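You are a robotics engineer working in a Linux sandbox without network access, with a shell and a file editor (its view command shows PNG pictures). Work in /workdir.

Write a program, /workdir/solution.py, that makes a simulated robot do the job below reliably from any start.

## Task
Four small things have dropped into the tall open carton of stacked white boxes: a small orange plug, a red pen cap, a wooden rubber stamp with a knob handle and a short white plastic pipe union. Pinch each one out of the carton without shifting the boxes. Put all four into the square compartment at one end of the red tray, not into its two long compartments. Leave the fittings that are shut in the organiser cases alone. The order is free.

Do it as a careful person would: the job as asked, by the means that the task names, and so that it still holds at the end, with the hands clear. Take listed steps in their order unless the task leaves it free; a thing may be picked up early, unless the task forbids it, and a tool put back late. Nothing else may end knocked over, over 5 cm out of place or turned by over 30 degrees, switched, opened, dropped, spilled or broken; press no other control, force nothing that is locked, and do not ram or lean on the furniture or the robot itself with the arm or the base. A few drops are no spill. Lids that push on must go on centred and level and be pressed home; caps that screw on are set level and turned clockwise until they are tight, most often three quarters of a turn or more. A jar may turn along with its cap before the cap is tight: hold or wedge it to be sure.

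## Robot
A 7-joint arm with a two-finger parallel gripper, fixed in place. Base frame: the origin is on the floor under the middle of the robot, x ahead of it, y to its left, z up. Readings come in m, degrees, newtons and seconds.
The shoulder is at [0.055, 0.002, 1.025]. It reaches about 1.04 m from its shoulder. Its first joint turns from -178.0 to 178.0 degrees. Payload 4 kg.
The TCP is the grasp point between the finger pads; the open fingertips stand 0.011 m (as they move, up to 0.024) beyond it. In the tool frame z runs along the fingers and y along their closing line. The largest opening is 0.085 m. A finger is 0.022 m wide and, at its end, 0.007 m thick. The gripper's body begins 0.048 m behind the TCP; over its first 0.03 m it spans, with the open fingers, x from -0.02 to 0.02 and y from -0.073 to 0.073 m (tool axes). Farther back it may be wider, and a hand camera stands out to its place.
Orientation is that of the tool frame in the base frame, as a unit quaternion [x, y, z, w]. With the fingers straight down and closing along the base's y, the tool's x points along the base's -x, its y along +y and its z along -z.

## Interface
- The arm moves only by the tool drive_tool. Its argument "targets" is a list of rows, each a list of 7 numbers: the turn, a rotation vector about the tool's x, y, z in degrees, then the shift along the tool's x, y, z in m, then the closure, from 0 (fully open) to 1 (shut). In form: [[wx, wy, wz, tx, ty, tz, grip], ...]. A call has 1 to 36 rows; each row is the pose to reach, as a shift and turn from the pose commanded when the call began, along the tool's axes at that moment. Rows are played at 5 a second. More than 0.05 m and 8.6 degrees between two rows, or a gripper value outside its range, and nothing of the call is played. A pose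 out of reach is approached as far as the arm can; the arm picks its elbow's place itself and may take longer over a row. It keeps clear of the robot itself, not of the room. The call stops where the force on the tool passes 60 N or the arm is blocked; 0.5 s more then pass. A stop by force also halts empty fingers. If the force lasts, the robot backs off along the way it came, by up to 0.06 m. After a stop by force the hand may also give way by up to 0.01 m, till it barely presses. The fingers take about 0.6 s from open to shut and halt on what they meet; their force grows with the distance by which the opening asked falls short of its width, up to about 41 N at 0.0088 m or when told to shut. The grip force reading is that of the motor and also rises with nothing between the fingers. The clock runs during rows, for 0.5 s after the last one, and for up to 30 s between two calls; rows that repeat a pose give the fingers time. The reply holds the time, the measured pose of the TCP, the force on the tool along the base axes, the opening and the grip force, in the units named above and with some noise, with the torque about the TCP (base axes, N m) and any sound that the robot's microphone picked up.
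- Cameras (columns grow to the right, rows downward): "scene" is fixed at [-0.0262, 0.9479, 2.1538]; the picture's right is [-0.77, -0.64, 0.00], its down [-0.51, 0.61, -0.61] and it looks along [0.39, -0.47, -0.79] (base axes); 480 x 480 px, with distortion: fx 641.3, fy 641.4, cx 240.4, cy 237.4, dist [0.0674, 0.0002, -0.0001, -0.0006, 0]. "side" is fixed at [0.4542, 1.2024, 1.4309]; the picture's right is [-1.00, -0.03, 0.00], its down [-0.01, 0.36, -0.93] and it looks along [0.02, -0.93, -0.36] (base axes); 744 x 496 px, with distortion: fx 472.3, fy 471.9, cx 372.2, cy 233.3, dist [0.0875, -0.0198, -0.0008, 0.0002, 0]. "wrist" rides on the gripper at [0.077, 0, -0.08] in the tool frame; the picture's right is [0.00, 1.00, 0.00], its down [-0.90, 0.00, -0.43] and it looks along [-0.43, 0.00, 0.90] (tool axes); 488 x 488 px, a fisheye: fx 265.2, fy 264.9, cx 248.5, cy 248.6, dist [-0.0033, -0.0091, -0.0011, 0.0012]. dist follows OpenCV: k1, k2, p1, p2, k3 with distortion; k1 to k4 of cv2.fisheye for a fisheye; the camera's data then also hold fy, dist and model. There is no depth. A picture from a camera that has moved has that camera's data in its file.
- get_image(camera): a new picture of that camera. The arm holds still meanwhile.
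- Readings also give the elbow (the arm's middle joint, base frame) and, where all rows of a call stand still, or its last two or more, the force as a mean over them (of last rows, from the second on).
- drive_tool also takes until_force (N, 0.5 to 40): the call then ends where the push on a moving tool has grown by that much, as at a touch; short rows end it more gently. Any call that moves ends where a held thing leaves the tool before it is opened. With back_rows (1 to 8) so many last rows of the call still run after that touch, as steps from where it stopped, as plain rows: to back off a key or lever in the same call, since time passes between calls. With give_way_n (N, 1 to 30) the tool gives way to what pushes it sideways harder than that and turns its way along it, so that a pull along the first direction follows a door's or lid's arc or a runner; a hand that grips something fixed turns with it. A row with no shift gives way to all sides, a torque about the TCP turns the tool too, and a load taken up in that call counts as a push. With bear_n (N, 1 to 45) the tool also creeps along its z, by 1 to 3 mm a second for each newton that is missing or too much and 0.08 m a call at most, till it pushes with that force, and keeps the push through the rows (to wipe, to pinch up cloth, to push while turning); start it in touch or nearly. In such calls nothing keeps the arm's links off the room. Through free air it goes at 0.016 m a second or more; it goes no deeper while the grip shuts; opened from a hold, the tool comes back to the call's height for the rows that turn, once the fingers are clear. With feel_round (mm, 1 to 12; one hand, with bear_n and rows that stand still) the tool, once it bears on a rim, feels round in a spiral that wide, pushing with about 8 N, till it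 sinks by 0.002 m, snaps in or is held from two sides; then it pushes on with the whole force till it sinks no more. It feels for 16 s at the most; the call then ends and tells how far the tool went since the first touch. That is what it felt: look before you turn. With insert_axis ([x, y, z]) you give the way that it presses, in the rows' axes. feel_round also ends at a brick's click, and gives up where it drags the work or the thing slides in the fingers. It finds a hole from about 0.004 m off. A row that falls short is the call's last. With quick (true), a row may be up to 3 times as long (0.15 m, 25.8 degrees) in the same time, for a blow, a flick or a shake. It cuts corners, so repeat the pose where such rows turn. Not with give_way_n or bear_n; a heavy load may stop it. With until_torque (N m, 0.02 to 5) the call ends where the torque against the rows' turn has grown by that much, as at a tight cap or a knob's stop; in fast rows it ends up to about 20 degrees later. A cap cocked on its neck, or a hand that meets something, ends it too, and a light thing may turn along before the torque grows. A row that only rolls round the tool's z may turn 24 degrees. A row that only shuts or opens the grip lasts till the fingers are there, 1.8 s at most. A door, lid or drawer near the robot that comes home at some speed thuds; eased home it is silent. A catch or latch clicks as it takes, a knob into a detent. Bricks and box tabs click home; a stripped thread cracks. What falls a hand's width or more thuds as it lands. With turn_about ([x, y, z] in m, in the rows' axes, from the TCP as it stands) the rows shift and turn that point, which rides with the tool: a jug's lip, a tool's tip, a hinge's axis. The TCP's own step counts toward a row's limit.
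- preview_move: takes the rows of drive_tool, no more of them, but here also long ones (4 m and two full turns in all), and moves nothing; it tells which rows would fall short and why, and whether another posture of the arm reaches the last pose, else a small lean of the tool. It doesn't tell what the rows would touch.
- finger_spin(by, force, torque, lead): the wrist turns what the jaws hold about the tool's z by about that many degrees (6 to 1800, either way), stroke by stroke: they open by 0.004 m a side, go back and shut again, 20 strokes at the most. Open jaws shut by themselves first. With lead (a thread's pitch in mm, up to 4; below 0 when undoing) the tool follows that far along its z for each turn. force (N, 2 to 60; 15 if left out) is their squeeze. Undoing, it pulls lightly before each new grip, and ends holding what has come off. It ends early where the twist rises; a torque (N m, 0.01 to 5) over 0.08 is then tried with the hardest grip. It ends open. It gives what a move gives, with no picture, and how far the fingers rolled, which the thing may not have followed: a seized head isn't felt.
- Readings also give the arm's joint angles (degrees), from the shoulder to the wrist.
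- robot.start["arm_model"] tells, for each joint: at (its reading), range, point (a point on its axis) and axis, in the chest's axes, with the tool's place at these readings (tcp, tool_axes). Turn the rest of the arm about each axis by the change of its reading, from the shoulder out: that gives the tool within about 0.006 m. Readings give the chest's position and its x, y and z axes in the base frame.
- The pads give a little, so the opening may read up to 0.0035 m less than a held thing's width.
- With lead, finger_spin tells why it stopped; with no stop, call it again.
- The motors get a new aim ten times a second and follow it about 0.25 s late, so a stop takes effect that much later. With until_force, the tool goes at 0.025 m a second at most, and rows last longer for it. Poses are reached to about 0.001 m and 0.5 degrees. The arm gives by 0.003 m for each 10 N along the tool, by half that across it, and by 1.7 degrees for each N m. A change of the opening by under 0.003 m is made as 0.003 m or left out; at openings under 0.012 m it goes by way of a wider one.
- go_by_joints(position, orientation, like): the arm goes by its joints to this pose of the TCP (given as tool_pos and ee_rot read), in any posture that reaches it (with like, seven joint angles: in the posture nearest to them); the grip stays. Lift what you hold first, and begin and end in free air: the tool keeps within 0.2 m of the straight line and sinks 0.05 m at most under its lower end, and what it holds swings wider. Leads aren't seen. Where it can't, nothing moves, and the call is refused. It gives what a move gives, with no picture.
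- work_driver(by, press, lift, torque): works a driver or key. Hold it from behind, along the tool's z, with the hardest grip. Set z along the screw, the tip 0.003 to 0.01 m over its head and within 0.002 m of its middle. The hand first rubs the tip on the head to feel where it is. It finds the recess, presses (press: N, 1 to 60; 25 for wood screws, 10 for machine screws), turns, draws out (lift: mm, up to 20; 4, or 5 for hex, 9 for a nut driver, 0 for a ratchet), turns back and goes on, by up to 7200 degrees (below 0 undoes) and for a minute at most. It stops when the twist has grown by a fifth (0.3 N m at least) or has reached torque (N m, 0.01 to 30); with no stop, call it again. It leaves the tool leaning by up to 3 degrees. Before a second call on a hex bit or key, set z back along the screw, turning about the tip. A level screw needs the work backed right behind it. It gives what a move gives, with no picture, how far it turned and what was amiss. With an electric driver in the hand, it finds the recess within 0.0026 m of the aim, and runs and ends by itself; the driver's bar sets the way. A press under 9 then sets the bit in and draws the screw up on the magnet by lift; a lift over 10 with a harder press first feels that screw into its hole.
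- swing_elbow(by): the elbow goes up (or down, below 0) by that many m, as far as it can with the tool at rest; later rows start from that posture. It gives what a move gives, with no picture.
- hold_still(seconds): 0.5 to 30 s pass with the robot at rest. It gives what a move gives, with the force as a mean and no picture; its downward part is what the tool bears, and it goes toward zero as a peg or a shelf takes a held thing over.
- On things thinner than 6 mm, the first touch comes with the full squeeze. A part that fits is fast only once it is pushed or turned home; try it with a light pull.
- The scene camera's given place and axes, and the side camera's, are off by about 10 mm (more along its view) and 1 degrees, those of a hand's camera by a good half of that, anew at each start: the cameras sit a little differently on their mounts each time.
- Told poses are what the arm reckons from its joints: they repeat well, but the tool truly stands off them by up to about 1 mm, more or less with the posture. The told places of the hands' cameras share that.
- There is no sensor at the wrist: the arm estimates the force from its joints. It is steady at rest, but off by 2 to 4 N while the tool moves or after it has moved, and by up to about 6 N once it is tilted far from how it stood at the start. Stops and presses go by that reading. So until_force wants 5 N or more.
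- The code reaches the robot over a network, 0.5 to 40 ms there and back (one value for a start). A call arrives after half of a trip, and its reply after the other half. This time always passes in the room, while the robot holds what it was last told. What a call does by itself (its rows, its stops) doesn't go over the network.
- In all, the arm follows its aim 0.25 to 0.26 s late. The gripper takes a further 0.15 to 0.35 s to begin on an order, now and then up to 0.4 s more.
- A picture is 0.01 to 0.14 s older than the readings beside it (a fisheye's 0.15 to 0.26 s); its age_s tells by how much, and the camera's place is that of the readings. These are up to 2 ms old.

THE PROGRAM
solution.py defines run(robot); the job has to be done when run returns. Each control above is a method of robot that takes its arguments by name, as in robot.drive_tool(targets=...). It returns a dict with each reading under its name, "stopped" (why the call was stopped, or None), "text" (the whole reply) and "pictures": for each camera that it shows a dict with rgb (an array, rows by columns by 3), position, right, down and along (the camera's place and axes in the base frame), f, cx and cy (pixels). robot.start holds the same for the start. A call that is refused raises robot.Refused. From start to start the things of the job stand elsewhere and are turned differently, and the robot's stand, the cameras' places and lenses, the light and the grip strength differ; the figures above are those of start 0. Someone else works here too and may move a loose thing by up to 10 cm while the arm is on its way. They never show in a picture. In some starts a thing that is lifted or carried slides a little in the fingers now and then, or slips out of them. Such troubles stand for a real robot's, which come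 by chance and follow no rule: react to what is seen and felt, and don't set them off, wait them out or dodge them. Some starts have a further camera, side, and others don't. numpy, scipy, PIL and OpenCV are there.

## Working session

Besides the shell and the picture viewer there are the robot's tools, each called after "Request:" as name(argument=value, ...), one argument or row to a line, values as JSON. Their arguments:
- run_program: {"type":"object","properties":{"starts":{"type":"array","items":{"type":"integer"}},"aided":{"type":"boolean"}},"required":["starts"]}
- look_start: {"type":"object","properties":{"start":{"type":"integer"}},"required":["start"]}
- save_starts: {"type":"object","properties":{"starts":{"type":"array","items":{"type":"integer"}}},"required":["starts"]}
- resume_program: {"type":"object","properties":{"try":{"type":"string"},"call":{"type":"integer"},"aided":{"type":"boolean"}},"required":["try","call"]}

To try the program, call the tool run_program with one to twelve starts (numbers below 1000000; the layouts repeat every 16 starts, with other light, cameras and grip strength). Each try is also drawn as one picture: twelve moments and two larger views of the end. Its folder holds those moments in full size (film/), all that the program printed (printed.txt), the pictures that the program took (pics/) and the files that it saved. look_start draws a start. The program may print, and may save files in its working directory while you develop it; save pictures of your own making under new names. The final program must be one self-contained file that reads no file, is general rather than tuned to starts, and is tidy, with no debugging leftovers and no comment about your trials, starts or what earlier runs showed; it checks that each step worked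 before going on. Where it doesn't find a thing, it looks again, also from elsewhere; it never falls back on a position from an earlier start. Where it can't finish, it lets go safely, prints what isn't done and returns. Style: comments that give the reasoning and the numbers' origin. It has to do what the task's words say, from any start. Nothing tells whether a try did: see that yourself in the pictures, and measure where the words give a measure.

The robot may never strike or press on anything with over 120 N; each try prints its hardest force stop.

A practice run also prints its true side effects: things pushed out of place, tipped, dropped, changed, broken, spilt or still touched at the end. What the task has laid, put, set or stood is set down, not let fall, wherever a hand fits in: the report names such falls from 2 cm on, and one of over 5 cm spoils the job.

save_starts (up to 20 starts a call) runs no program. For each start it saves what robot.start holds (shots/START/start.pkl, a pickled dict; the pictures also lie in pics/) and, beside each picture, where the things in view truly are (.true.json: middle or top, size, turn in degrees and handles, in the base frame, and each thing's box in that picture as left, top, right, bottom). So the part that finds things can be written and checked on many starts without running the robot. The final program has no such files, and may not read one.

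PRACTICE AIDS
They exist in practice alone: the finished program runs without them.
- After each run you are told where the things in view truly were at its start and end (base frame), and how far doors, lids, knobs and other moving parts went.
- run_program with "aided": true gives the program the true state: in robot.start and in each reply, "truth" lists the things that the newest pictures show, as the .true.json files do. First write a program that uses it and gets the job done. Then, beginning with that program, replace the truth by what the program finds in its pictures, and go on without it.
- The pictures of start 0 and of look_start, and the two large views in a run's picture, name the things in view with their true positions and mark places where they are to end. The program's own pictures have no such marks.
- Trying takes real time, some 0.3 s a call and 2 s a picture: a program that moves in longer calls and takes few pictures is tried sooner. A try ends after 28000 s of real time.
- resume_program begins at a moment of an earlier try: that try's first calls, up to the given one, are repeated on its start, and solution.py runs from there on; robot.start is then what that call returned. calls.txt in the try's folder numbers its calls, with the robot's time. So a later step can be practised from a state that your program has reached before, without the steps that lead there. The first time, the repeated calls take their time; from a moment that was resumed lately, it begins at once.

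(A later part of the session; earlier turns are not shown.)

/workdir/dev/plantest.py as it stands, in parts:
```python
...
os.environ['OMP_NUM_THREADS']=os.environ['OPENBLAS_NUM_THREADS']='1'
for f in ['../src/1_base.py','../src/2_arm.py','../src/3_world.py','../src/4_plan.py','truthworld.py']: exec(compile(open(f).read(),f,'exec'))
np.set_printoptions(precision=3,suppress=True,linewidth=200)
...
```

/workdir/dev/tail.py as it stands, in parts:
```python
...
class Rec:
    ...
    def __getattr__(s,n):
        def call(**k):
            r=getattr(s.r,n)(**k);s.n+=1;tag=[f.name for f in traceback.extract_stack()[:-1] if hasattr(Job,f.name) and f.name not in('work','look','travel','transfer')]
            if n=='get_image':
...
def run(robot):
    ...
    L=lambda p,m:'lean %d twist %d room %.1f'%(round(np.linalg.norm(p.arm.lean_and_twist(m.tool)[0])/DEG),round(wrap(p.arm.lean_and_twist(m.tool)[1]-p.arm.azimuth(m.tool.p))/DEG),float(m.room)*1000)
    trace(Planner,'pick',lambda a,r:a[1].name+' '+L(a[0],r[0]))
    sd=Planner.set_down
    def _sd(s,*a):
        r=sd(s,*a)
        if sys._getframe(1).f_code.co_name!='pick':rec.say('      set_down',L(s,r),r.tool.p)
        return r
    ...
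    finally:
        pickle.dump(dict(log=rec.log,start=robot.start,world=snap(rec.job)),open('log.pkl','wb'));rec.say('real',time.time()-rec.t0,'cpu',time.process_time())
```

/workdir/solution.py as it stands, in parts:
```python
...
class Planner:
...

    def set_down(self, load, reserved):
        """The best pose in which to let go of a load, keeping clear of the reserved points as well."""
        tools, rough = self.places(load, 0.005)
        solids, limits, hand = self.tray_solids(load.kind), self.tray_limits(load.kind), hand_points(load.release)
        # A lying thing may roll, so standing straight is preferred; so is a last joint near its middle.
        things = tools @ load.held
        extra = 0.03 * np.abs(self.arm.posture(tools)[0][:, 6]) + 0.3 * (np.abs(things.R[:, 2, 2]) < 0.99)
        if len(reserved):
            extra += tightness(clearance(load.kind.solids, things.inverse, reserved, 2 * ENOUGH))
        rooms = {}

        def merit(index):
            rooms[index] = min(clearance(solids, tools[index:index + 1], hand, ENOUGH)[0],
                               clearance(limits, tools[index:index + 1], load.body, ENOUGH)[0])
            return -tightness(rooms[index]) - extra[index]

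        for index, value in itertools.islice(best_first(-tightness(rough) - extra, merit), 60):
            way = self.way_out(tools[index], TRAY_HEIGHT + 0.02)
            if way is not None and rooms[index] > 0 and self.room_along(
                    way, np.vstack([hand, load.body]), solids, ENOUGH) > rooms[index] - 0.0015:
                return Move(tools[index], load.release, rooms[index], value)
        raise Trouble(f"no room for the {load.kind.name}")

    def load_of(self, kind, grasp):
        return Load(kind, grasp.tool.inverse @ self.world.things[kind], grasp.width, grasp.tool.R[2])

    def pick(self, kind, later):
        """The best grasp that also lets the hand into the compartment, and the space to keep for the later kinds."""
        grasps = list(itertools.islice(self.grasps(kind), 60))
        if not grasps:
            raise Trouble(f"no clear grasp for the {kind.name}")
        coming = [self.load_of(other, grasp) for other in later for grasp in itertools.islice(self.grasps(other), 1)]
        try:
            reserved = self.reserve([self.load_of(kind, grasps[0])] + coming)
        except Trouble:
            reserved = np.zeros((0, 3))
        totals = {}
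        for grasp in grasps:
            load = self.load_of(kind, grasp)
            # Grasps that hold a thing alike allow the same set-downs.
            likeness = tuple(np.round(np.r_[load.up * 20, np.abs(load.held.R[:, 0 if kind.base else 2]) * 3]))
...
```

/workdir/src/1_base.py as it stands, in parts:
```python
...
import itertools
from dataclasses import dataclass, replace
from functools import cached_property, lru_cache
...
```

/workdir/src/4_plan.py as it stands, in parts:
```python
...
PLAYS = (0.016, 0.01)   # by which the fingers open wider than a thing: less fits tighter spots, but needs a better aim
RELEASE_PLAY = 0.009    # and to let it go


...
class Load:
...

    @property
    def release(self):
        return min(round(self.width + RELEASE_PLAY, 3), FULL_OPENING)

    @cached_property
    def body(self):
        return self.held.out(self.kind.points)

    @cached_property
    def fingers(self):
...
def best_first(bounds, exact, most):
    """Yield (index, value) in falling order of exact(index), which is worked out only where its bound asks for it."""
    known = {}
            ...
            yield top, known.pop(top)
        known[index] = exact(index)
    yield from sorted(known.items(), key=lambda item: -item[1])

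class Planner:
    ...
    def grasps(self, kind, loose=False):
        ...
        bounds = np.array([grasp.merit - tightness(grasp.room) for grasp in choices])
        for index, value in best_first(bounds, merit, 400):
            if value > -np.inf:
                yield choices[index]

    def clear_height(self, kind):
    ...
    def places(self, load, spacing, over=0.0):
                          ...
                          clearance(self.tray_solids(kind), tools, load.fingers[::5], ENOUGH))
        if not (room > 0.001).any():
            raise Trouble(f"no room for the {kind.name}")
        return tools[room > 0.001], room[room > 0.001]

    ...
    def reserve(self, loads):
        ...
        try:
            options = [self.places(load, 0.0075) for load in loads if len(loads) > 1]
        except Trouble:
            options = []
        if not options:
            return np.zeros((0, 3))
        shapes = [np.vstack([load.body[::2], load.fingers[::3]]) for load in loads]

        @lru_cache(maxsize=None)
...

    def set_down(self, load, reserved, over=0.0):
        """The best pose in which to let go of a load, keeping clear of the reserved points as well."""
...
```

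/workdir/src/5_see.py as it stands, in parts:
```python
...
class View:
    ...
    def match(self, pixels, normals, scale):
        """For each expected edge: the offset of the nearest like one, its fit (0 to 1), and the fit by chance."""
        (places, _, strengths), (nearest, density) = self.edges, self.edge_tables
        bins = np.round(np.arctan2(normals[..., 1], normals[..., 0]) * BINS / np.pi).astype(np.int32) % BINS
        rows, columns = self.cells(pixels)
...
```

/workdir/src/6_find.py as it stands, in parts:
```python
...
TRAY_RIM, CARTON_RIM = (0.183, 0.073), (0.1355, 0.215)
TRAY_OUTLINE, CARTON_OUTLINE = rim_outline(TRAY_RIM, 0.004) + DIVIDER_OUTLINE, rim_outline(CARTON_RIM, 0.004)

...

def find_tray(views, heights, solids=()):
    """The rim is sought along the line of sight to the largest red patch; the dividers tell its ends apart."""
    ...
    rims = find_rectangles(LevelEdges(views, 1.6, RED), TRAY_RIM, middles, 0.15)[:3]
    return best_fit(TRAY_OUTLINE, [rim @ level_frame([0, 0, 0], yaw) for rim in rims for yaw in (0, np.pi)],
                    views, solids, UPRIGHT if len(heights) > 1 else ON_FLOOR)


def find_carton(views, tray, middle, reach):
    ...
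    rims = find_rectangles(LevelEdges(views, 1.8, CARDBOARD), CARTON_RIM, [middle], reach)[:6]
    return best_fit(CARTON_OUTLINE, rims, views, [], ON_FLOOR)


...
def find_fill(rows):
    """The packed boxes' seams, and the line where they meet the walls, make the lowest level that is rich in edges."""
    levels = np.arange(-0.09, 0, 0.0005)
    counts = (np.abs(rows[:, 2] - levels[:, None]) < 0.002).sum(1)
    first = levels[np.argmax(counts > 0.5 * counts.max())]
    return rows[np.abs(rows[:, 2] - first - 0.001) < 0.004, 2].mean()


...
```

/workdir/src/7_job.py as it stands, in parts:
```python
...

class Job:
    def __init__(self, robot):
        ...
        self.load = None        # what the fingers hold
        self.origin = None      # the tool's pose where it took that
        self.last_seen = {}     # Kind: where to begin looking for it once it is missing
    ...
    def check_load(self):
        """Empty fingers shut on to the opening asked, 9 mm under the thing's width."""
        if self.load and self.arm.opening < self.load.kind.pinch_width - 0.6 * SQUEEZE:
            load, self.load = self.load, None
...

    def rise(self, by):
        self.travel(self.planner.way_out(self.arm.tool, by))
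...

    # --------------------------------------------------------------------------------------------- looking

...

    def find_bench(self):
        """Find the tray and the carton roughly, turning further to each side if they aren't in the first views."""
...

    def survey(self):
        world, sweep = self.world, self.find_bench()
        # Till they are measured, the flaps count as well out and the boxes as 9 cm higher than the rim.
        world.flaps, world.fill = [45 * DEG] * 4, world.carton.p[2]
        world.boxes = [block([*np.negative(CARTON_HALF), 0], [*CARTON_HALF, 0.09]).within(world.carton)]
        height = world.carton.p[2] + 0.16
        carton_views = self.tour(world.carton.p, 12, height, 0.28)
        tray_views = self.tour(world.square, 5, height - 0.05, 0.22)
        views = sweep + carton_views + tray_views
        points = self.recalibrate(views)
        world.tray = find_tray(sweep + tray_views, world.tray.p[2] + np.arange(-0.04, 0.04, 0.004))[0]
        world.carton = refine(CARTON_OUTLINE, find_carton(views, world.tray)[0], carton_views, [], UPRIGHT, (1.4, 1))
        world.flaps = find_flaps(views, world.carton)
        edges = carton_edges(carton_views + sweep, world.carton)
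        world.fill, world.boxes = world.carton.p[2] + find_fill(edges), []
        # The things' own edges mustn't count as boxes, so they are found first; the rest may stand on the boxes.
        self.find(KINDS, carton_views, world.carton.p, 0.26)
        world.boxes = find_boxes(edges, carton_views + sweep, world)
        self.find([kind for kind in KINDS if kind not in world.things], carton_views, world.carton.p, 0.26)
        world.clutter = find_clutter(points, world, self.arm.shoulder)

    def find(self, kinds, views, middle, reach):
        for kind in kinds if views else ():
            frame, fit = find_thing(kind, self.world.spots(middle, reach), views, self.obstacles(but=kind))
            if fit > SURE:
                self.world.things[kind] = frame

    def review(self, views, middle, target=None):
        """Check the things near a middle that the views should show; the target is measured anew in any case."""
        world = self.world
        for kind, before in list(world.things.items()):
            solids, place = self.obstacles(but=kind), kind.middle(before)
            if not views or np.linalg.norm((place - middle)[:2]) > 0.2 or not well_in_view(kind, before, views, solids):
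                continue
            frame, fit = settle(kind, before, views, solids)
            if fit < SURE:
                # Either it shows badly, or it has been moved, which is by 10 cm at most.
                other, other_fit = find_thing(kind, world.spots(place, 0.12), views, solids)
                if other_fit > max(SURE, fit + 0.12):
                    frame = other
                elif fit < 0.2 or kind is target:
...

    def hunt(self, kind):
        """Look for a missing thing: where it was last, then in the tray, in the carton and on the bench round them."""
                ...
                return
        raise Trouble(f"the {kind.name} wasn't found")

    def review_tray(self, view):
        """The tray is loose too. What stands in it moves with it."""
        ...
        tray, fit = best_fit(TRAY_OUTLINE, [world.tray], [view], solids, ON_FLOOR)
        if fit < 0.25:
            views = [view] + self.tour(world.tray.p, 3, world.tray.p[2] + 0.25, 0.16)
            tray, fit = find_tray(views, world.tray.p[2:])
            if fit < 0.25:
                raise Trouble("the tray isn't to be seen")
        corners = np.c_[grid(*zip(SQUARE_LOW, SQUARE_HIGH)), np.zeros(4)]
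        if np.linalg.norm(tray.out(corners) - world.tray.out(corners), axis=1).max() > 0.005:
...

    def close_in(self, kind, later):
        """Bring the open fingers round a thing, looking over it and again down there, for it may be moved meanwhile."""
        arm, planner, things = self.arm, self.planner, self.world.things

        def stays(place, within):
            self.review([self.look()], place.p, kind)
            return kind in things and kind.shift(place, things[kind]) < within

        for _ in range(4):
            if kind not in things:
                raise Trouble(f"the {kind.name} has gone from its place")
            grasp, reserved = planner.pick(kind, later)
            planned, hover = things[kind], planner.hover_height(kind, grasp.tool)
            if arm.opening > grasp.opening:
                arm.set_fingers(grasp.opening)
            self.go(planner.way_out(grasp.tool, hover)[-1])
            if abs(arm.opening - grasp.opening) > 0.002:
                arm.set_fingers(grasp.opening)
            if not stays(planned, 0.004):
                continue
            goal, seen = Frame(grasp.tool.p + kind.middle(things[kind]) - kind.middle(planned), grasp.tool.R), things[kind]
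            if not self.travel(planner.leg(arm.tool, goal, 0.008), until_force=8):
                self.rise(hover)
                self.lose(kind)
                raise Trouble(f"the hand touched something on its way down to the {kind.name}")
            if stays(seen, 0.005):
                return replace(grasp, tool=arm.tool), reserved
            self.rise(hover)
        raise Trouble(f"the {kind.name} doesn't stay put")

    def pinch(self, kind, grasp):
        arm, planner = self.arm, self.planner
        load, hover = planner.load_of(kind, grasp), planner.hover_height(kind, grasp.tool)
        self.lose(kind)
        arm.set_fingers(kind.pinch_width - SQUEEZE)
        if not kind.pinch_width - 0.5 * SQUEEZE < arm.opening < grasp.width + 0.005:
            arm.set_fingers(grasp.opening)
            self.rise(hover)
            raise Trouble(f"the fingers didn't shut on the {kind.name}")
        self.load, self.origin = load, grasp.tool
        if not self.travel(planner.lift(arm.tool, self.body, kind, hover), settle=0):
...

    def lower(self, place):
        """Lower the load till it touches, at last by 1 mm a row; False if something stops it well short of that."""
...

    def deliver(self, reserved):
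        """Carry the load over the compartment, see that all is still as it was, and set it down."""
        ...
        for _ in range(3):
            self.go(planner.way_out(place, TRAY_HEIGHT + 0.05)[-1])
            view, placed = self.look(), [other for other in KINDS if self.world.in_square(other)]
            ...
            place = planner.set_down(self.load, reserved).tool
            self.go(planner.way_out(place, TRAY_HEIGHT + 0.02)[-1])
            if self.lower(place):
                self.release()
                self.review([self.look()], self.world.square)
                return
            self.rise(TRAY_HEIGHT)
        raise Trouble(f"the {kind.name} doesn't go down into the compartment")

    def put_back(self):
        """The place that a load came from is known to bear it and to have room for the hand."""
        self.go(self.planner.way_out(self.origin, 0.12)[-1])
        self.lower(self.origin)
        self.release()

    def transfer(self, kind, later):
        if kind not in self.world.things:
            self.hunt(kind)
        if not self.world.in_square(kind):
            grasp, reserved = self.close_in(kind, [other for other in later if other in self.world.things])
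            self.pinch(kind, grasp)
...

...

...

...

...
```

```bash
cd /workdir/dev; python - <<'E'
from ed import *
f='4_plan.py'
between(f,'    def set_down(self',None,'''    def set_down(self, load, reserved):
        """The best pose in which to let go of a load: on the floor if it can be, or else on top of what lies there."""
        for over in OVER_FLOOR:
            move = self.best_place(load, reserved, over)
            if move:
                return replace(move, merit=move.merit - 200 * over)
        raise Trouble(f"no room for the {load.kind.name}")

    def best_place(self, load, reserved, over):
        """The best of the places at one level, keeping clear of the reserved points as well; or None."""
        tools, rough = self.places(load, 0.005, over)
        solids, limits, hand = self.tray_solids(load.kind), self.tray_limits(load.kind), hand_points(load.release)
        # A lying thing may roll, so standing straight is preferred; so is a last joint near its middle.
        things = tools @ load.held
        extra = 0.03 * np.abs(self.arm.posture(tools)[0][:, 6]) + 0.3 * (np.abs(things.R[:, 2, 2]) < 0.99)
        if len(reserved):
            extra += np.minimum(tightness(clearance(load.kind.solids, things.inverse, reserved, 2 * ENOUGH)), 4)
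        rooms = {}

        def merit(index):
            rooms[index] = min(clearance(solids, tools[index:index + 1], hand, ENOUGH)[0],
                               clearance(limits, tools[index:index + 1], load.body, ENOUGH)[0])
            return -tightness(rooms[index]) - extra[index] if rooms[index] > 0 else -np.inf

        for index, value in itertools.islice(best_first(-tightness(rough) - extra, merit, 1000), 40):
            way = self.way_out(tools[index], (TRAY_HEIGHT + 0.02) * UP)
            if way is not None and self.room_along(way, np.vstack([hand, load.body]), solids, ENOUGH) > rooms[index] - 0.0015:
                return Move(tools[index], rooms[index], value)
        return None

    def pick(self, kind, later):
        """The best grasp that also lets the hand into the compartment, and the space to keep for the later kinds."""
        coming = [grasp.load for other in later for grasp in itertools.islice(self.grasps(other), 1)]
        best, total, reserved = None, -np.inf, None
        for loose in (False, True):
            tried = set()
            for grasp in self.grasps(kind, loose):
                if len(tried) >= (10 if total > FAIR else 20) or total > grasp.merit - 0.6:
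                    break
                if grasp.load.likeness in tried:
                    continue
                tried.add(grasp.load.likeness)
                reserved = self.reserve([grasp.load] + coming) if reserved is None else reserved
                try:
                    merit = grasp.merit + self.set_down(grasp.load, reserved).merit
                except Trouble:
                    continue
                if merit > total:
                    best, total = grasp, merit
            if total > FAIR:
                break
        if best is None:
            raise Trouble(f"no clear grasp for the {kind.name}" if reserved is None else f"no room for the {kind.name}")
        return best, reserved
''')
sub(f,'''    @cached_property
    def body(self):''','''    @property
    def likeness(self):
        """Loads that agree in this allow the same set-downs."""
        axis = self.held.R[:, 0 if self.kind.base else 2]
        return self.width, *np.round(np.r_[self.held.R @ self.up * (20 if self.up[2] > 0.9 else 6), np.abs(axis) * 3,
                                           np.abs(self.kind.middle(self.held)) * 60])

    @cached_property
    def body(self):''')
sub(f,'''RELEASE_PLAY = 0.009    # and to let it go
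''','''RELEASE_PLAY = 0.009    # by which they open to let it go
OVER_FLOOR = (0, 0.024, 0.04)   # the floor; just over the plug and the stamp's base; the most that may be left to fall
FAIR = -4               # the merit of a grasp and a set-down that each leave some 3 mm
''')
sub(f,'''        if not (room > 0.001).any():
            raise Trouble(f"no room for the {kind.name}")
''','')
sub(f,'''        try:
            options = [self.places(load, 0.0075) for load in loads if len(loads) > 1]
        except Trouble:
            options = []
        if not options:
            return np.zeros((0, 3))
''','''        options = [self.places(load, 0.0075) for load in loads if len(loads) > 1]
        if not options or not all(len(tools) for tools, room in options):
            return np.zeros((0, 3))
''')
sub(f,'''    """Yield (index, value) in falling order of exact(index), which is worked out only where its bound asks for it."""''',
'''    """Yield (index, value) by falling exact(index), which is worked out only where its bound asks for it."""''')
sub(f,'''        known[index] = exact(index)
''','''        value = exact(index)
        if value > -np.inf:
            known[index] = value
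''')
sub(f,'''        for index, value in best_first(bounds, merit, 400):
            if value > -np.inf:
                yield choices[index]
''','''        return (choices[index] for index, _ in best_first(bounds, merit, 400))
''')
f='5_see.py'
sub(f,'''    @cached_property
    def edge_tables(self):
        """For each bin of direction and each pixel: the nearest edge within 20 degrees, and how dense such edges are."""
''','''    @lru_cache(maxsize=12)
    def edge_tables(self):
        """For each bin of direction and each pixel: the nearest edge within 20 degrees, and how dense such edges are.

        They take 6 MB, so they are kept for no more views than one fit uses.
        """
''')
sub(f,"self.edges, self.edge_tables\n","self.edges, self.edge_tables()\n")
f='7_job.py'
sub(f,'''class Job:''','''class Bumped(Exception):
    """The arm has met something where the models have free air, so they can't be trusted any further."""


class Job:''')
sub(f,"self.origin = None      # the tool's pose where it took that","self.grasp = None       # how and where they took it")
sub(f,"self.load.kind.pinch_width - 0.6 * SQUEEZE","self.load.width - 0.6 * SQUEEZE")
between(f,'    def rise(self, by):','    # --------------------------------------------------------------------------------------------- looking','''    def back_off(self, step):
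        self.travel(self.planner.way_out(self.arm.tool, step))

    def cross(self, poses, **how):
        """Follow poses through free air, where nothing should stop the arm."""
        if not self.travel(poses, **how):
            reason = self.arm.state["stopped"]
            raise (Bumped if "force" in reason else Trouble)(f"the arm was {reason}")

    def go(self, goal):
        """Go to a pose in free air by a clear route."""
        solids = self.world.obstacles() + self.world.floors()
        for _ in range(4):
            if clearance(solids, stacked([self.arm.tool]), self.body, 0.01)[0] > 0.002:
                break
            self.back_off(0.03 * UP)
        legs = self.planner.route(self.arm.tool, goal, self.body, solids)
        for leg in legs:
            self.cross(leg, settle=3 * (leg is legs[-1]))
        self.arm.raise_elbow()
        self.check_load()

''')
between(f,'    def find_bench(self):','    def find(self, kinds','''    def survey(self):
        """Find what stands on the bench, turning further to each side if the first views don't show it."""
        arm, level = self.arm, self.arm.shoulder[2]
        # Straight up first, then in toward the robot and leaning, as the arm can't hold the hand high and upright.
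        arm.glide(Frame(np.array([*arm.tool.p[:2], max(arm.tool.p[2], level + 0.215)]), arm.tool.R), settle=0)
        arm.glide(arm.polar(arm.azimuth(arm.tool.p), 0.34, level + 0.325, 35 * DEG,
                            np.sign(arm.state["joint angles"][6]) * 90 * DEG), settle=0)
        ahead = self.tray_bearing()
        for aside in (0, 30, -30, 70, -70):
            try:
                return self.inspect(self.sweep(ahead + aside * DEG))
            except (Trouble, self.robot.Refused) as trouble:
                print(f"{trouble}; looking from elsewhere")
        raise Trouble("the tray and the carton weren't both found")

    def sweep(self, ahead):
        """Find the tray and the carton roughly, from high up."""
        arm, world, level, views = self.arm, self.world, self.arm.shoulder[2], []
        for off, radius, z, lean, roll in SWEEP:
            pose = arm.polar(ahead + off * DEG, radius, level + z, lean * DEG, roll * DEG)
            if not views:
                arm.go_by_joints(pose)
            self.cross(self.planner.leg(arm.tool, pose))
            arm.raise_elbow()
            views.append(self.look())
        self.recalibrate(views)
        # True rims agree by 0.35 to 0.65. Other cartons stand about, but not with their middles in the arm's reach.
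        world.tray, fit = find_tray(views, level + np.arange(-0.25, 0.1, 0.005))
        if fit < 0.3:
            raise Trouble("the tray isn't in view")
        world.carton, fit = find_carton(views, world.tray, arm.shoulder, 0.9)
        if fit < 0.22:
            raise Trouble("the carton isn't in view")
        return views

    def inspect(self, sweep):
        """Measure the carton, what is in it and the tray from close by, before the hand goes anywhere low."""
        world = self.world
        # Till they are measured, the flaps count as well out and the boxes as 9 cm higher than the rim.
        world.flaps, world.fill, world.things = [45 * DEG] * 4, world.carton.p[2], {}
        world.boxes = [block([*np.negative(CARTON_HALF), 0], [*CARTON_HALF, 0.09]).within(world.carton)]
        height = world.carton.p[2] + 0.16
        carton_views = self.tour(world.carton.p, 12, height, 0.28)
        if len(carton_views) < 6:
            raise Trouble("the hand can't get over the carton")
        tray_views = self.tour(world.square, 5, height - 0.05, 0.22)
        views = sweep + carton_views + tray_views
        points = self.recalibrate(views)
        tray, tray_fit = find_tray(sweep + tray_views, world.tray.p[2] + np.arange(-0.04, 0.04, 0.004))
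        carton, carton_fit = find_carton(carton_views, tray or world.tray, world.carton.p, 0.1)
        if tray_fit < 0.3 or carton_fit < 0.22:
            raise Trouble("the close views don't bear out the first ones")
        world.tray, world.carton = tray, refine(CARTON_OUTLINE, carton, carton_views, [], UPRIGHT, (1.4, 1))
        world.flaps = find_flaps(views, world.carton)
        edges = carton_edges(carton_views + sweep, world.carton)
        world.fill, world.boxes = world.carton.p[2] + find_fill(edges), []
        # The things' own edges mustn't count as boxes, so they are found first; the rest may stand on the boxes.
        self.find(KINDS, carton_views, world.carton.p, 0.26)
        world.boxes = find_boxes(edges, carton_views + sweep, world)
        self.find([kind for kind in KINDS if kind not in world.things], carton_views, world.carton.p, 0.26)
        if not world.things:
            raise Trouble("none of the things is in this carton")
        world.clutter = find_clutter(points, world, self.arm.shoulder)

''')
between(f,'    def close_in(self','    def lower(self','''    def close_in(self, kind, later):
        """Bring the open fingers round a thing, looking over it and again down there, for it may be moved meanwhile."""
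        arm, planner, things = self.arm, self.planner, self.world.things

        def all_stays(within):
            before = dict(things)
            self.review([self.look()], before[kind].p, kind)
            return all(other in things and other.shift(place, things[other]) < within for other, place in before.items())

        for _ in range(4):
            if kind not in things:
                raise Trouble(f"the {kind.name} has gone from its place")
            grasp, reserved = planner.pick(kind, [other for other in later if other in things])
            offset = grasp.tool.p - kind.middle(things[kind])
            if arm.opening > grasp.opening:
                arm.set_fingers(grasp.opening)
            self.go(planner.way_out(grasp.tool, grasp.away)[-1])
            if abs(arm.opening - grasp.opening) > 0.002:
                arm.set_fingers(grasp.opening)
            if not all_stays(0.004):
                continue
            goal = Frame(kind.middle(things[kind]) + offset, grasp.tool.R)
            # A touch in the last 3 mm is the fingertips' on the floor.
            self.travel(planner.leg(arm.tool, goal, 0.008), until_force=8)
            if np.linalg.norm(arm.tool.p - goal.p) > 0.003:
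                self.back_off(grasp.tool.p + grasp.away - arm.tool.p)
                self.lose(kind)
                raise Trouble(f"the hand was stopped on its way down to the {kind.name}")
            if all_stays(0.005):
                return grasp, reserved
            self.back_off(grasp.away)
        raise Trouble(f"the {kind.name} doesn't stay put")

    def pinch(self, kind, grasp):
        """Shut the fingers, tell from their opening how they hold the thing, and lift it out."""
        arm, load = self.arm, grasp.load
        as_seen = arm.tool.inverse @ self.world.things[kind]
        self.lose(kind)
        arm.set_fingers(load.width - SQUEEZE)
        # The pads give by up to 3.5 mm, and the cap's clip adds 3 mm.
        if not load.width - 0.5 * SQUEEZE < arm.opening < grasp.span + 0.005:
            arm.set_fingers(grasp.opening)
            self.back_off(grasp.away)
            raise Trouble(f"the fingers didn't shut on the {kind.name}")
        if arm.opening > load.width + 0.005:
            load = replace(load, held=as_seen)
        self.load, self.grasp = load, replace(grasp, tool=arm.tool)
        if not self.travel(self.planner.lift(arm.tool, self.body, kind, grasp.away), settle=0):
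            raise Trouble(f"the {kind.name} caught on something")

''')
between(f,'    def release(self):','    def deliver(','''    def release(self, away):
        load, opening = self.load, max(self.load.release, self.arm.opening + 0.008)
        self.load, self.world.things[load.kind] = None, resting(load.kind, self.arm.tool @ load.held)
        self.arm.set_fingers(opening)
        self.back_off(away)

''')
sub(f,"self.go(planner.way_out(place, TRAY_HEIGHT + 0.05)[-1])","self.go(planner.way_out(place, (TRAY_HEIGHT + 0.02) * UP)[-1])")
sub(f,'''            self.go(planner.way_out(place, TRAY_HEIGHT + 0.02)[-1])
            if self.lower(place):
                self.release()
''','''            self.go(planner.way_out(place, (TRAY_HEIGHT + 0.02) * UP)[-1])
            if self.lower(place):
                self.release((TRAY_HEIGHT + 0.02) * UP)
''')
sub(f,"            self.rise(TRAY_HEIGHT)\n","            self.back_off(TRAY_HEIGHT * UP)\n")
between(f,'    def put_back(self):','    def open_hand','''    def put_back(self):
        """The place that a load came from is known to bear it and to have room for the hand."""
        self.go(Frame(self.grasp.tool.p + self.grasp.away, self.grasp.tool.R))
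        self.lower(self.grasp.tool, self.grasp.away)
        self.release(self.grasp.away)

    def transfer(self, kind, later):
        if kind not in self.world.things:
            self.hunt(kind)
        if not self.world.in_square(kind):
            grasp, reserved = self.close_in(kind, later)
            self.pinch(kind, grasp)
            self.deliver(reserved)

    def recover(self):
        """After a trouble: an empty hand, clear of the tray, and time for what has fallen to come to rest."""
        with suppress(Slipped):
            if self.load:
                self.put_back()
        self.arm.rest(1.5)
        inside = (np.abs(self.world.tray.into(self.arm.tool.p)[:2]) < TRAY_HALF).all()
        if inside and self.arm.tool.p[2] < self.world.tray.p[2] + 0.03:
            self.back_off((self.world.tray.p[2] + 0.05 - self.arm.tool.p[2]) * UP)

    def let_go(self):
        """On giving up: a load goes back where it came from, or failing that gently onto what is under it."""
        with suppress(Trouble, Bumped, self.robot.Refused):
            if self.load:
                self.put_back()
        with suppress(Trouble, self.robot.Refused):
            if self.load:
                height = self.arm.tool.p[2] - self.world.bench
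                if not self.travel(self.planner.way_out(self.arm.tool, -height * UP), until_force=6):
                    self.release(0.1 * UP)

''')
between(f,'    def lower(self, place):','    def release(','''    def lower(self, place, away=UP):
        """Lower the load till it touches, at last by 1 mm a row; False if something stops it well short of that."""
        arm, near = self.arm, Frame(place.p + 0.012 * unit(away), place.R)
        if not self.travel(self.planner.leg(arm.tool, near, 0.008), until_force=10, settle=0):
            return arm.tool.p[2] < near.p[2] + 0.003
        self.arrived(arm.glide(Frame(place.p - 0.01 * UP, place.R), step=0.001, until_force=5, settle=0))
        return True

''')
between(f,'    def work(self):',None,'''    def work(self):
        """Each thing gets its turns. The job is done only when a last look says so."""
        self.survey()
        things, tries, checked = self.world.things, dict.fromkeys(KINDS, 0), False
        while True:
            waiting = [kind for kind in self.undone() if tries[kind] < ROUNDS]
            if not waiting and checked:
                return
            checked = not waiting
            try:
                if waiting:
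                    # A missing thing comes first, as it may lie in the way of the others; a stubborn one comes last.
                    kind = min(waiting, key=lambda kind: (tries[kind] // 3, kind in things))
                    tries[kind] += 1
                    self.transfer(kind, [other for other in waiting if other is not kind])
                else:
                    self.review(self.tour(self.world.square, 3, self.world.tray.p[2] + 0.16, 0.1), self.world.square)
            except (Trouble, self.robot.Refused) as trouble:
                print(f"{trouble}; looking again")
                self.recover()
                if isinstance(trouble, Missing):
                    tries[kind] += 2
                elif waiting and kind in things and not self.world.in_square(kind):
                    self.lose(kind)


def run(robot):
    job = Job(robot)
    try:
        job.work()
    except (Trouble, Bumped, robot.Refused) as trouble:
        print(f"Giving up: {trouble}")
        job.let_go()
    left = job.undone()
    print("Not in the square compartment: " + ", ".join(kind.name for kind in left) if left
          else "All four things are in the square compartment.")
''')
sub(f,'''class Bumped(''','''class Missing(Trouble):
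    """A search of the whole bench didn't turn up the thing. That counts as three tries."""


class Bumped(''')
sub(f,'''raise Trouble(f"the {kind.name} wasn't found")''','''raise Missing(f"the {kind.name} wasn't found")''')
sub('1_base.py','from dataclasses','from contextlib import suppress\nfrom dataclasses')
sub('6_find.py','''    levels = np.arange(-0.09, 0, 0.0005)
    counts = (np.abs(rows[:, 2] - levels[:, None]) < 0.002).sum(1)
''','''    levels = np.arange(-0.09, 0, 0.0005)
    counts = (np.abs(rows[:, 2] - levels[:, None]) < 0.002).sum(1)
    if counts.max() < 100:
        raise Trouble("the boxes in the carton aren't to be seen")
''')
E
sed -n '/def deliver/,/def put_back/p' ../src/7_job.py
```

```text
    def deliver(self, reserved):
        """Carry the load over the compartment, see that all is still as it was, and set it down."""
        planner, kind = self.planner, self.load.kind
        place = planner.set_down(self.load, reserved).tool
        for _ in range(3):
            self.go(planner.way_out(place, (TRAY_HEIGHT + 0.02) * UP)[-1])
            view, placed = self.look(), [other for other in KINDS if self.world.in_square(other)]
            self.review_tray(view)
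            self.review([view], self.world.square)
            for other in placed:
                if other not in self.world.things:
                    self.hunt(other)
            place = planner.set_down(self.load, reserved).tool
            self.go(planner.way_out(place, (TRAY_HEIGHT + 0.02) * UP)[-1])
            if self.lower(place):
                self.release((TRAY_HEIGHT + 0.02) * UP)
                self.review([self.look()], self.world.square)
                return
            self.back_off(TRAY_HEIGHT * UP)
        raise Trouble(f"the {kind.name} doesn't go down into the compartment")

    def put_back(self):
```

```bash
cd /workdir/dev; python - <<'E'
from ed import *
f='7_job.py'
between(f,'    def deliver(self','    def recover(','''    def deliver(self, reserved):
        """Carry the load over the compartment, see that all is still as it was, and set it down."""
        world, kind, over_rim = self.world, self.load.kind, (TRAY_HEIGHT + 0.02) * UP
        place = self.planner.set_down(self.load, reserved).tool
        for _ in range(3):
            self.go_off(place, over_rim + 0.03 * UP)
            view, known = self.look(), len(world.things)
            self.review_tray(view)
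            self.review([view], world.square)
            if len(world.things) < known:
                self.look_round(world.square, 0.2)
            place = self.planner.set_down(self.load, reserved).tool
            self.go_off(place, over_rim)
            if self.lower(place):
                self.release(over_rim)
                self.review([self.look()], world.square)
                return
            self.back_off(place.p + over_rim - self.arm.tool.p)
            self.look_round(world.square, 0.2)
        raise Trouble(f"the {kind.name} doesn't go down into the compartment")

    def put_back(self):
        """The place that a load came from is known to bear it and to have room for the hand."""
        self.go_off(self.grasp.tool, self.grasp.away)
        self.lower(self.grasp.tool, self.grasp.away)
        self.release(self.grasp.away)

    def transfer(self, kind, later, again):
        if again and kind in self.world.things:
            self.look_round(kind.middle(self.world.things[kind]), 0.2)
        if kind not in self.world.things:
            self.hunt(kind)
        if not self.world.in_square(kind):
            grasp, reserved = self.close_in(kind, later)
            self.pinch(kind, grasp)
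            self.deliver(reserved)

''')
sub(f,"self.go(planner.way_out(grasp.tool, grasp.away)[-1])","self.go_off(grasp.tool, grasp.away)")
sub(f,'''        self.arm.raise_elbow()
        self.check_load()

''','''        self.arm.raise_elbow()
        self.check_load()

    def go_off(self, tool, step):
        """Go to a step away from a pose."""
        way = self.planner.way_out(tool, step)
        if way is None:
            raise Trouble("out of the arm's reach")
        self.go(way[-1])

''')
between(f,'    def hunt(self','    def review_tray','''    def look_round(self, middle, reach):
        """Look at a place from four sides, check what is known there, and find what is missing."""
        world = self.world
        in_carton = (np.abs(world.carton.into(middle)[:2]) < CARTON_HALF).all()
        rim, height = (world.carton.p[2], 0.14) if in_carton else (world.tray.p[2], 0.18)
        views = self.tour(np.append(middle[:2], rim - 0.02), 4, rim + height, 0.16)
        self.review(views, middle)
        self.find([kind for kind in KINDS if kind not in world.things and not (self.load and self.load.kind is kind)],
                  views, middle, reach)

    def hunt(self, kind):
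        """Look for a missing thing: where it was last, then in the tray, in the carton and on the bench round them."""
        world = self.world
        places = [(world.tray.out([[x, 0, 0]])[0], 0.2) for x in (0.1, -0.1)]
        places += [(world.carton.out([[0, y, 0]])[0], 0.2) for y in (-0.1, 0.1)]
        places += [(world.tray.out([[x, y, 0]])[0], 0.25) for x in (0.15, -0.15) for y in (0.2, -0.2)]
        if kind in self.last_seen:
            places.append((self.last_seen[kind], 0.2))
            places.sort(key=lambda place: np.linalg.norm((place[0] - self.last_seen[kind])[:2]) + (place[1] > 0.2))
        for middle, reach in places:
            self.look_round(middle, reach)
            if kind in world.things:
                return
        raise Missing(f"the {kind.name} wasn't found")

''')
sub(f,"[other for other in waiting if other is not kind])\n","[other for other in waiting if other is not kind], tries[kind] > 1)\n")
sub(f,'''                elif waiting and kind in things and not self.world.in_square(kind):
                    self.lose(kind)
''','')
sub(f,'''        tray, tray_fit = find_tray(sweep + tray_views, world.tray.p[2] + np.arange(-0.04, 0.04, 0.004))
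        carton, carton_fit = find_carton(carton_views, tray or world.tray, world.carton.p, 0.1)
        if tray_fit < 0.3 or carton_fit < 0.22:
            raise Trouble("the close views don't bear out the first ones")
        world.tray, world.carton = tray, refine(CARTON_OUTLINE, carton, carton_views, [], UPRIGHT, (1.4, 1))
''','''        world.tray = find_tray(sweep + tray_views, world.tray.p[2] + np.arange(-0.04, 0.04, 0.004))
        carton = find_carton(carton_views, world.tray, world.carton.p, 0.1)
        world.carton = refine(CARTON_OUTLINE, carton, carton_views, [], UPRIGHT, (1.4, 1))
''')
between(f,"        # True rims agree by","        return views\n\n    def inspect",'''        world.tray = find_tray(views, level + np.arange(-0.25, 0.1, 0.005))
        # Other cartons may stand about, but not with their middles in the arm's reach.
        world.carton = find_carton(views, world.tray, arm.shoulder, 0.9)
''')
sub(f,"            if not views:\n                arm.go_by_joints(pose)","            if not views and world.carton is None:\n                arm.go_by_joints(pose)")
sub(f,'''            tray, fit = find_tray(views, world.tray.p[2:])
            if fit < 0.25:
                raise Trouble("the tray isn't to be seen")
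''','''            tray = find_tray(views, world.tray.p[2:])
''')
sub(f,"        if fit < 0.25:\n            views = [view]","        if fit < RIM_SURE:\n            views = [view]")
f='6_find.py'
sub(f,'''def find_tray(views, heights, solids=()):''','''def find_tray(views, heights):''')
sub(f,'''    return best_fit(TRAY_OUTLINE, [rim @ level_frame([0, 0, 0], yaw) for rim in rims for yaw in (0, np.pi)],
                    views, solids, UPRIGHT if len(heights) > 1 else ON_FLOOR)
''','''    tray, fit = best_fit(TRAY_OUTLINE, [rim @ level_frame([0, 0, 0], yaw) for rim in rims for yaw in (0, np.pi)],
                         views, [], UPRIGHT if len(heights) > 1 else ON_FLOOR)
    if fit < RIM_SURE:
        raise Trouble("the tray isn't in view")
    return tray
''')
sub(f,'''    return best_fit(CARTON_OUTLINE, rims, views, [], ON_FLOOR)
''','''    carton, fit = best_fit(CARTON_OUTLINE, rims, views, [], ON_FLOOR)
    if fit < RIM_SURE:
        raise Trouble("the carton isn't in view")
    return carton
''')
sub(f,'''TRAY_OUTLINE, CARTON_OUTLINE = ''','''RIM_SURE = 0.25     # a rim in its true place agrees by 0.35 to 0.65
TRAY_OUTLINE, CARTON_OUTLINE = ''')
E
cat > sabo.py <<'E'

# ---- dev only: open the fingers at a chosen moment of a carry, to get real dropped things to practise on
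_rng=np.random.default_rng();_plan={};_Rec=Rec
class Rec(_Rec):
    def drive_tool(s,**k):
        call=_Rec.__getattr__(s,'drive_tool');j=s.job
        if j is None or j.load is None or k['targets'][0][:6]==[0]*6:return call(**k)
        n=j.load.kind.name
        if n not in _plan:_plan[n]=(_rng.choice(['none','lift','transit','square'],p=PHASES),_rng.random())
        phase,u=_plan[n];T=np.array(k['targets']);tool=j.arm.tool;P=tool.out(T[:,3:6]);o=j.grasp.tool.p;sq=j.world.square
        d=np.linalg.norm((P-o)[:,:2],axis=1)/np.linalg.norm((sq-o)[:2])
        hit={'none':d<0,'done':d<0,'lift':(P[:,2]-o[2]>.03+.06*u)|(d>.1),'transit':d>.15+.65*u,'square':(d>.8)&(P[:,2]<sq[2]+.03+.3*u)}[phase]
        if not hit.any():return call(**k)
        i=hit.argmax();_plan[n]=('done',0);w=max(0,T[0,6]-.3);s.say('#### drop',n,phase,P[i]);
        rows=T[:i+4].copy();rows[max(0,i-1):,6]=w;call(targets=rows.tolist()[:36]);r=call(targets=[[0]*6+[T[0,6]]]*4)
        return dict(r,stopped='stopped in row 1: the held thing left the tool')
PHASES=[.35,.2,.3,.15]
E
cat > build.sh <<'E'
#!/bin/sh
cd /workdir; cat src/[1-9]*.py > solution.py; [ "$1" = final ] || cat dev/tail.py >> solution.py; [ "$1" = sabo ] && cat dev/sabo.py >> solution.py
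python -m py_compile solution.py && wc -l solution.py
E
sed -i "s/rec.say('real',time.time()-rec.t0,'cpu',time.process_time())/rec.say('real',round(time.time()-rec.t0),'cpu',round(time.process_time()),'MB',__import__('resource').getrusage(0).ru_maxrss\/\/1024)/; s/trace(Planner,'pick',lambda a,r:a\[1\].name+' '+L(a\[0\],r\[0\]))/trace(Planner,'pick',lambda a,r:a[1].name+' '+L(a[0],r[0])+f' w {r[0].load.width} span {r[0].span} away {r[0].away}')/; s/rec.say('      set_down',L(s,r),r.tool.p)/rec.say('      set_down',L(s,r),r.tool.p,'merit %.1f up %.2f'%(r.merit,(r.tool@a[0].held).R[2,2]))/" tail.py
sed -i "s/hasattr(Job,f.name) and f.name not in('work','look','travel','transfer')/hasattr(Job,f.name) and f.name not in('work','look','travel','transfer','cross','go_off')/" tail.py
(python plantest.py 0123 8 9 10 11 > a.txt &  python plantest.py 0123 12 13 14 15; wait; cat a.txt); ./build.sh sabo
```

```text
12 | plug    19/0/9.0    4/-11/6.9 1 |  cap     7/0/9.0     7/-9/9.0 1 | tamp     7/0/9.0   7/-111/8.9 1 | nion    34/0/9.0    34/67/9.0 1 7s
13 | plug    22/0/9.0   22/-39/7.6 1 |  cap    13/0/9.0     13/0/9.0 1 | tamp    19/0/9.0    19/20/5.0 1 | nion    34/0/9.0   34/-50/1.8 1 3s
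14 | plug    13/0/9.0    2/-13/7.5 1 |  cap     7/0/9.0    7/-11/9.0 1 | tamp     7/0/9.0   7/-112/8.9 1 | nion    28/0/9.0    28/55/9.0 1 9s
15 | plug    28/0/9.0   13/-17/6.8 1 |  cap    13/0/9.0    13/-7/9.0 1 | tamp    13/0/9.0    13/58/9.0 1 | nion    37/0/9.0   37/-98/7.4 1 6s
 8 | plug    13/0/9.0    2/-29/7.5 1 |  cap     7/0/9.0    7/-25/9.0 1 | tamp     7/0/9.0     7/53/8.5 1 | nion    28/0/9.0    28/37/9.0 1 7s
 9 | plug  19/140/9.0     19/8/5.1 1 |  cap     7/0/9.0    7/-11/9.0 1 | tamp     7/0/9.0    7/-67/9.0 1 | nion   34/10/7.8   34/-89/8.4 1 10s
10 | plug    22/0/9.0    7/-26/8.2 1 |  cap    13/0/9.0   13/-17/9.0 1 | tamp     7/0/9.0     7/45/8.4 1 | nion   34/10/9.0  34/-124/8.4 1 6s
11 | plug    22/0/9.0   22/-42/4.1 1 |  cap   13/20/9.0   13/-45/8.6 1 | tamp  13/-40/9.0   13/-25/6.5 1 | nion    37/0/9.0    37/23/6.2 1 6s
2041 solution.py
```

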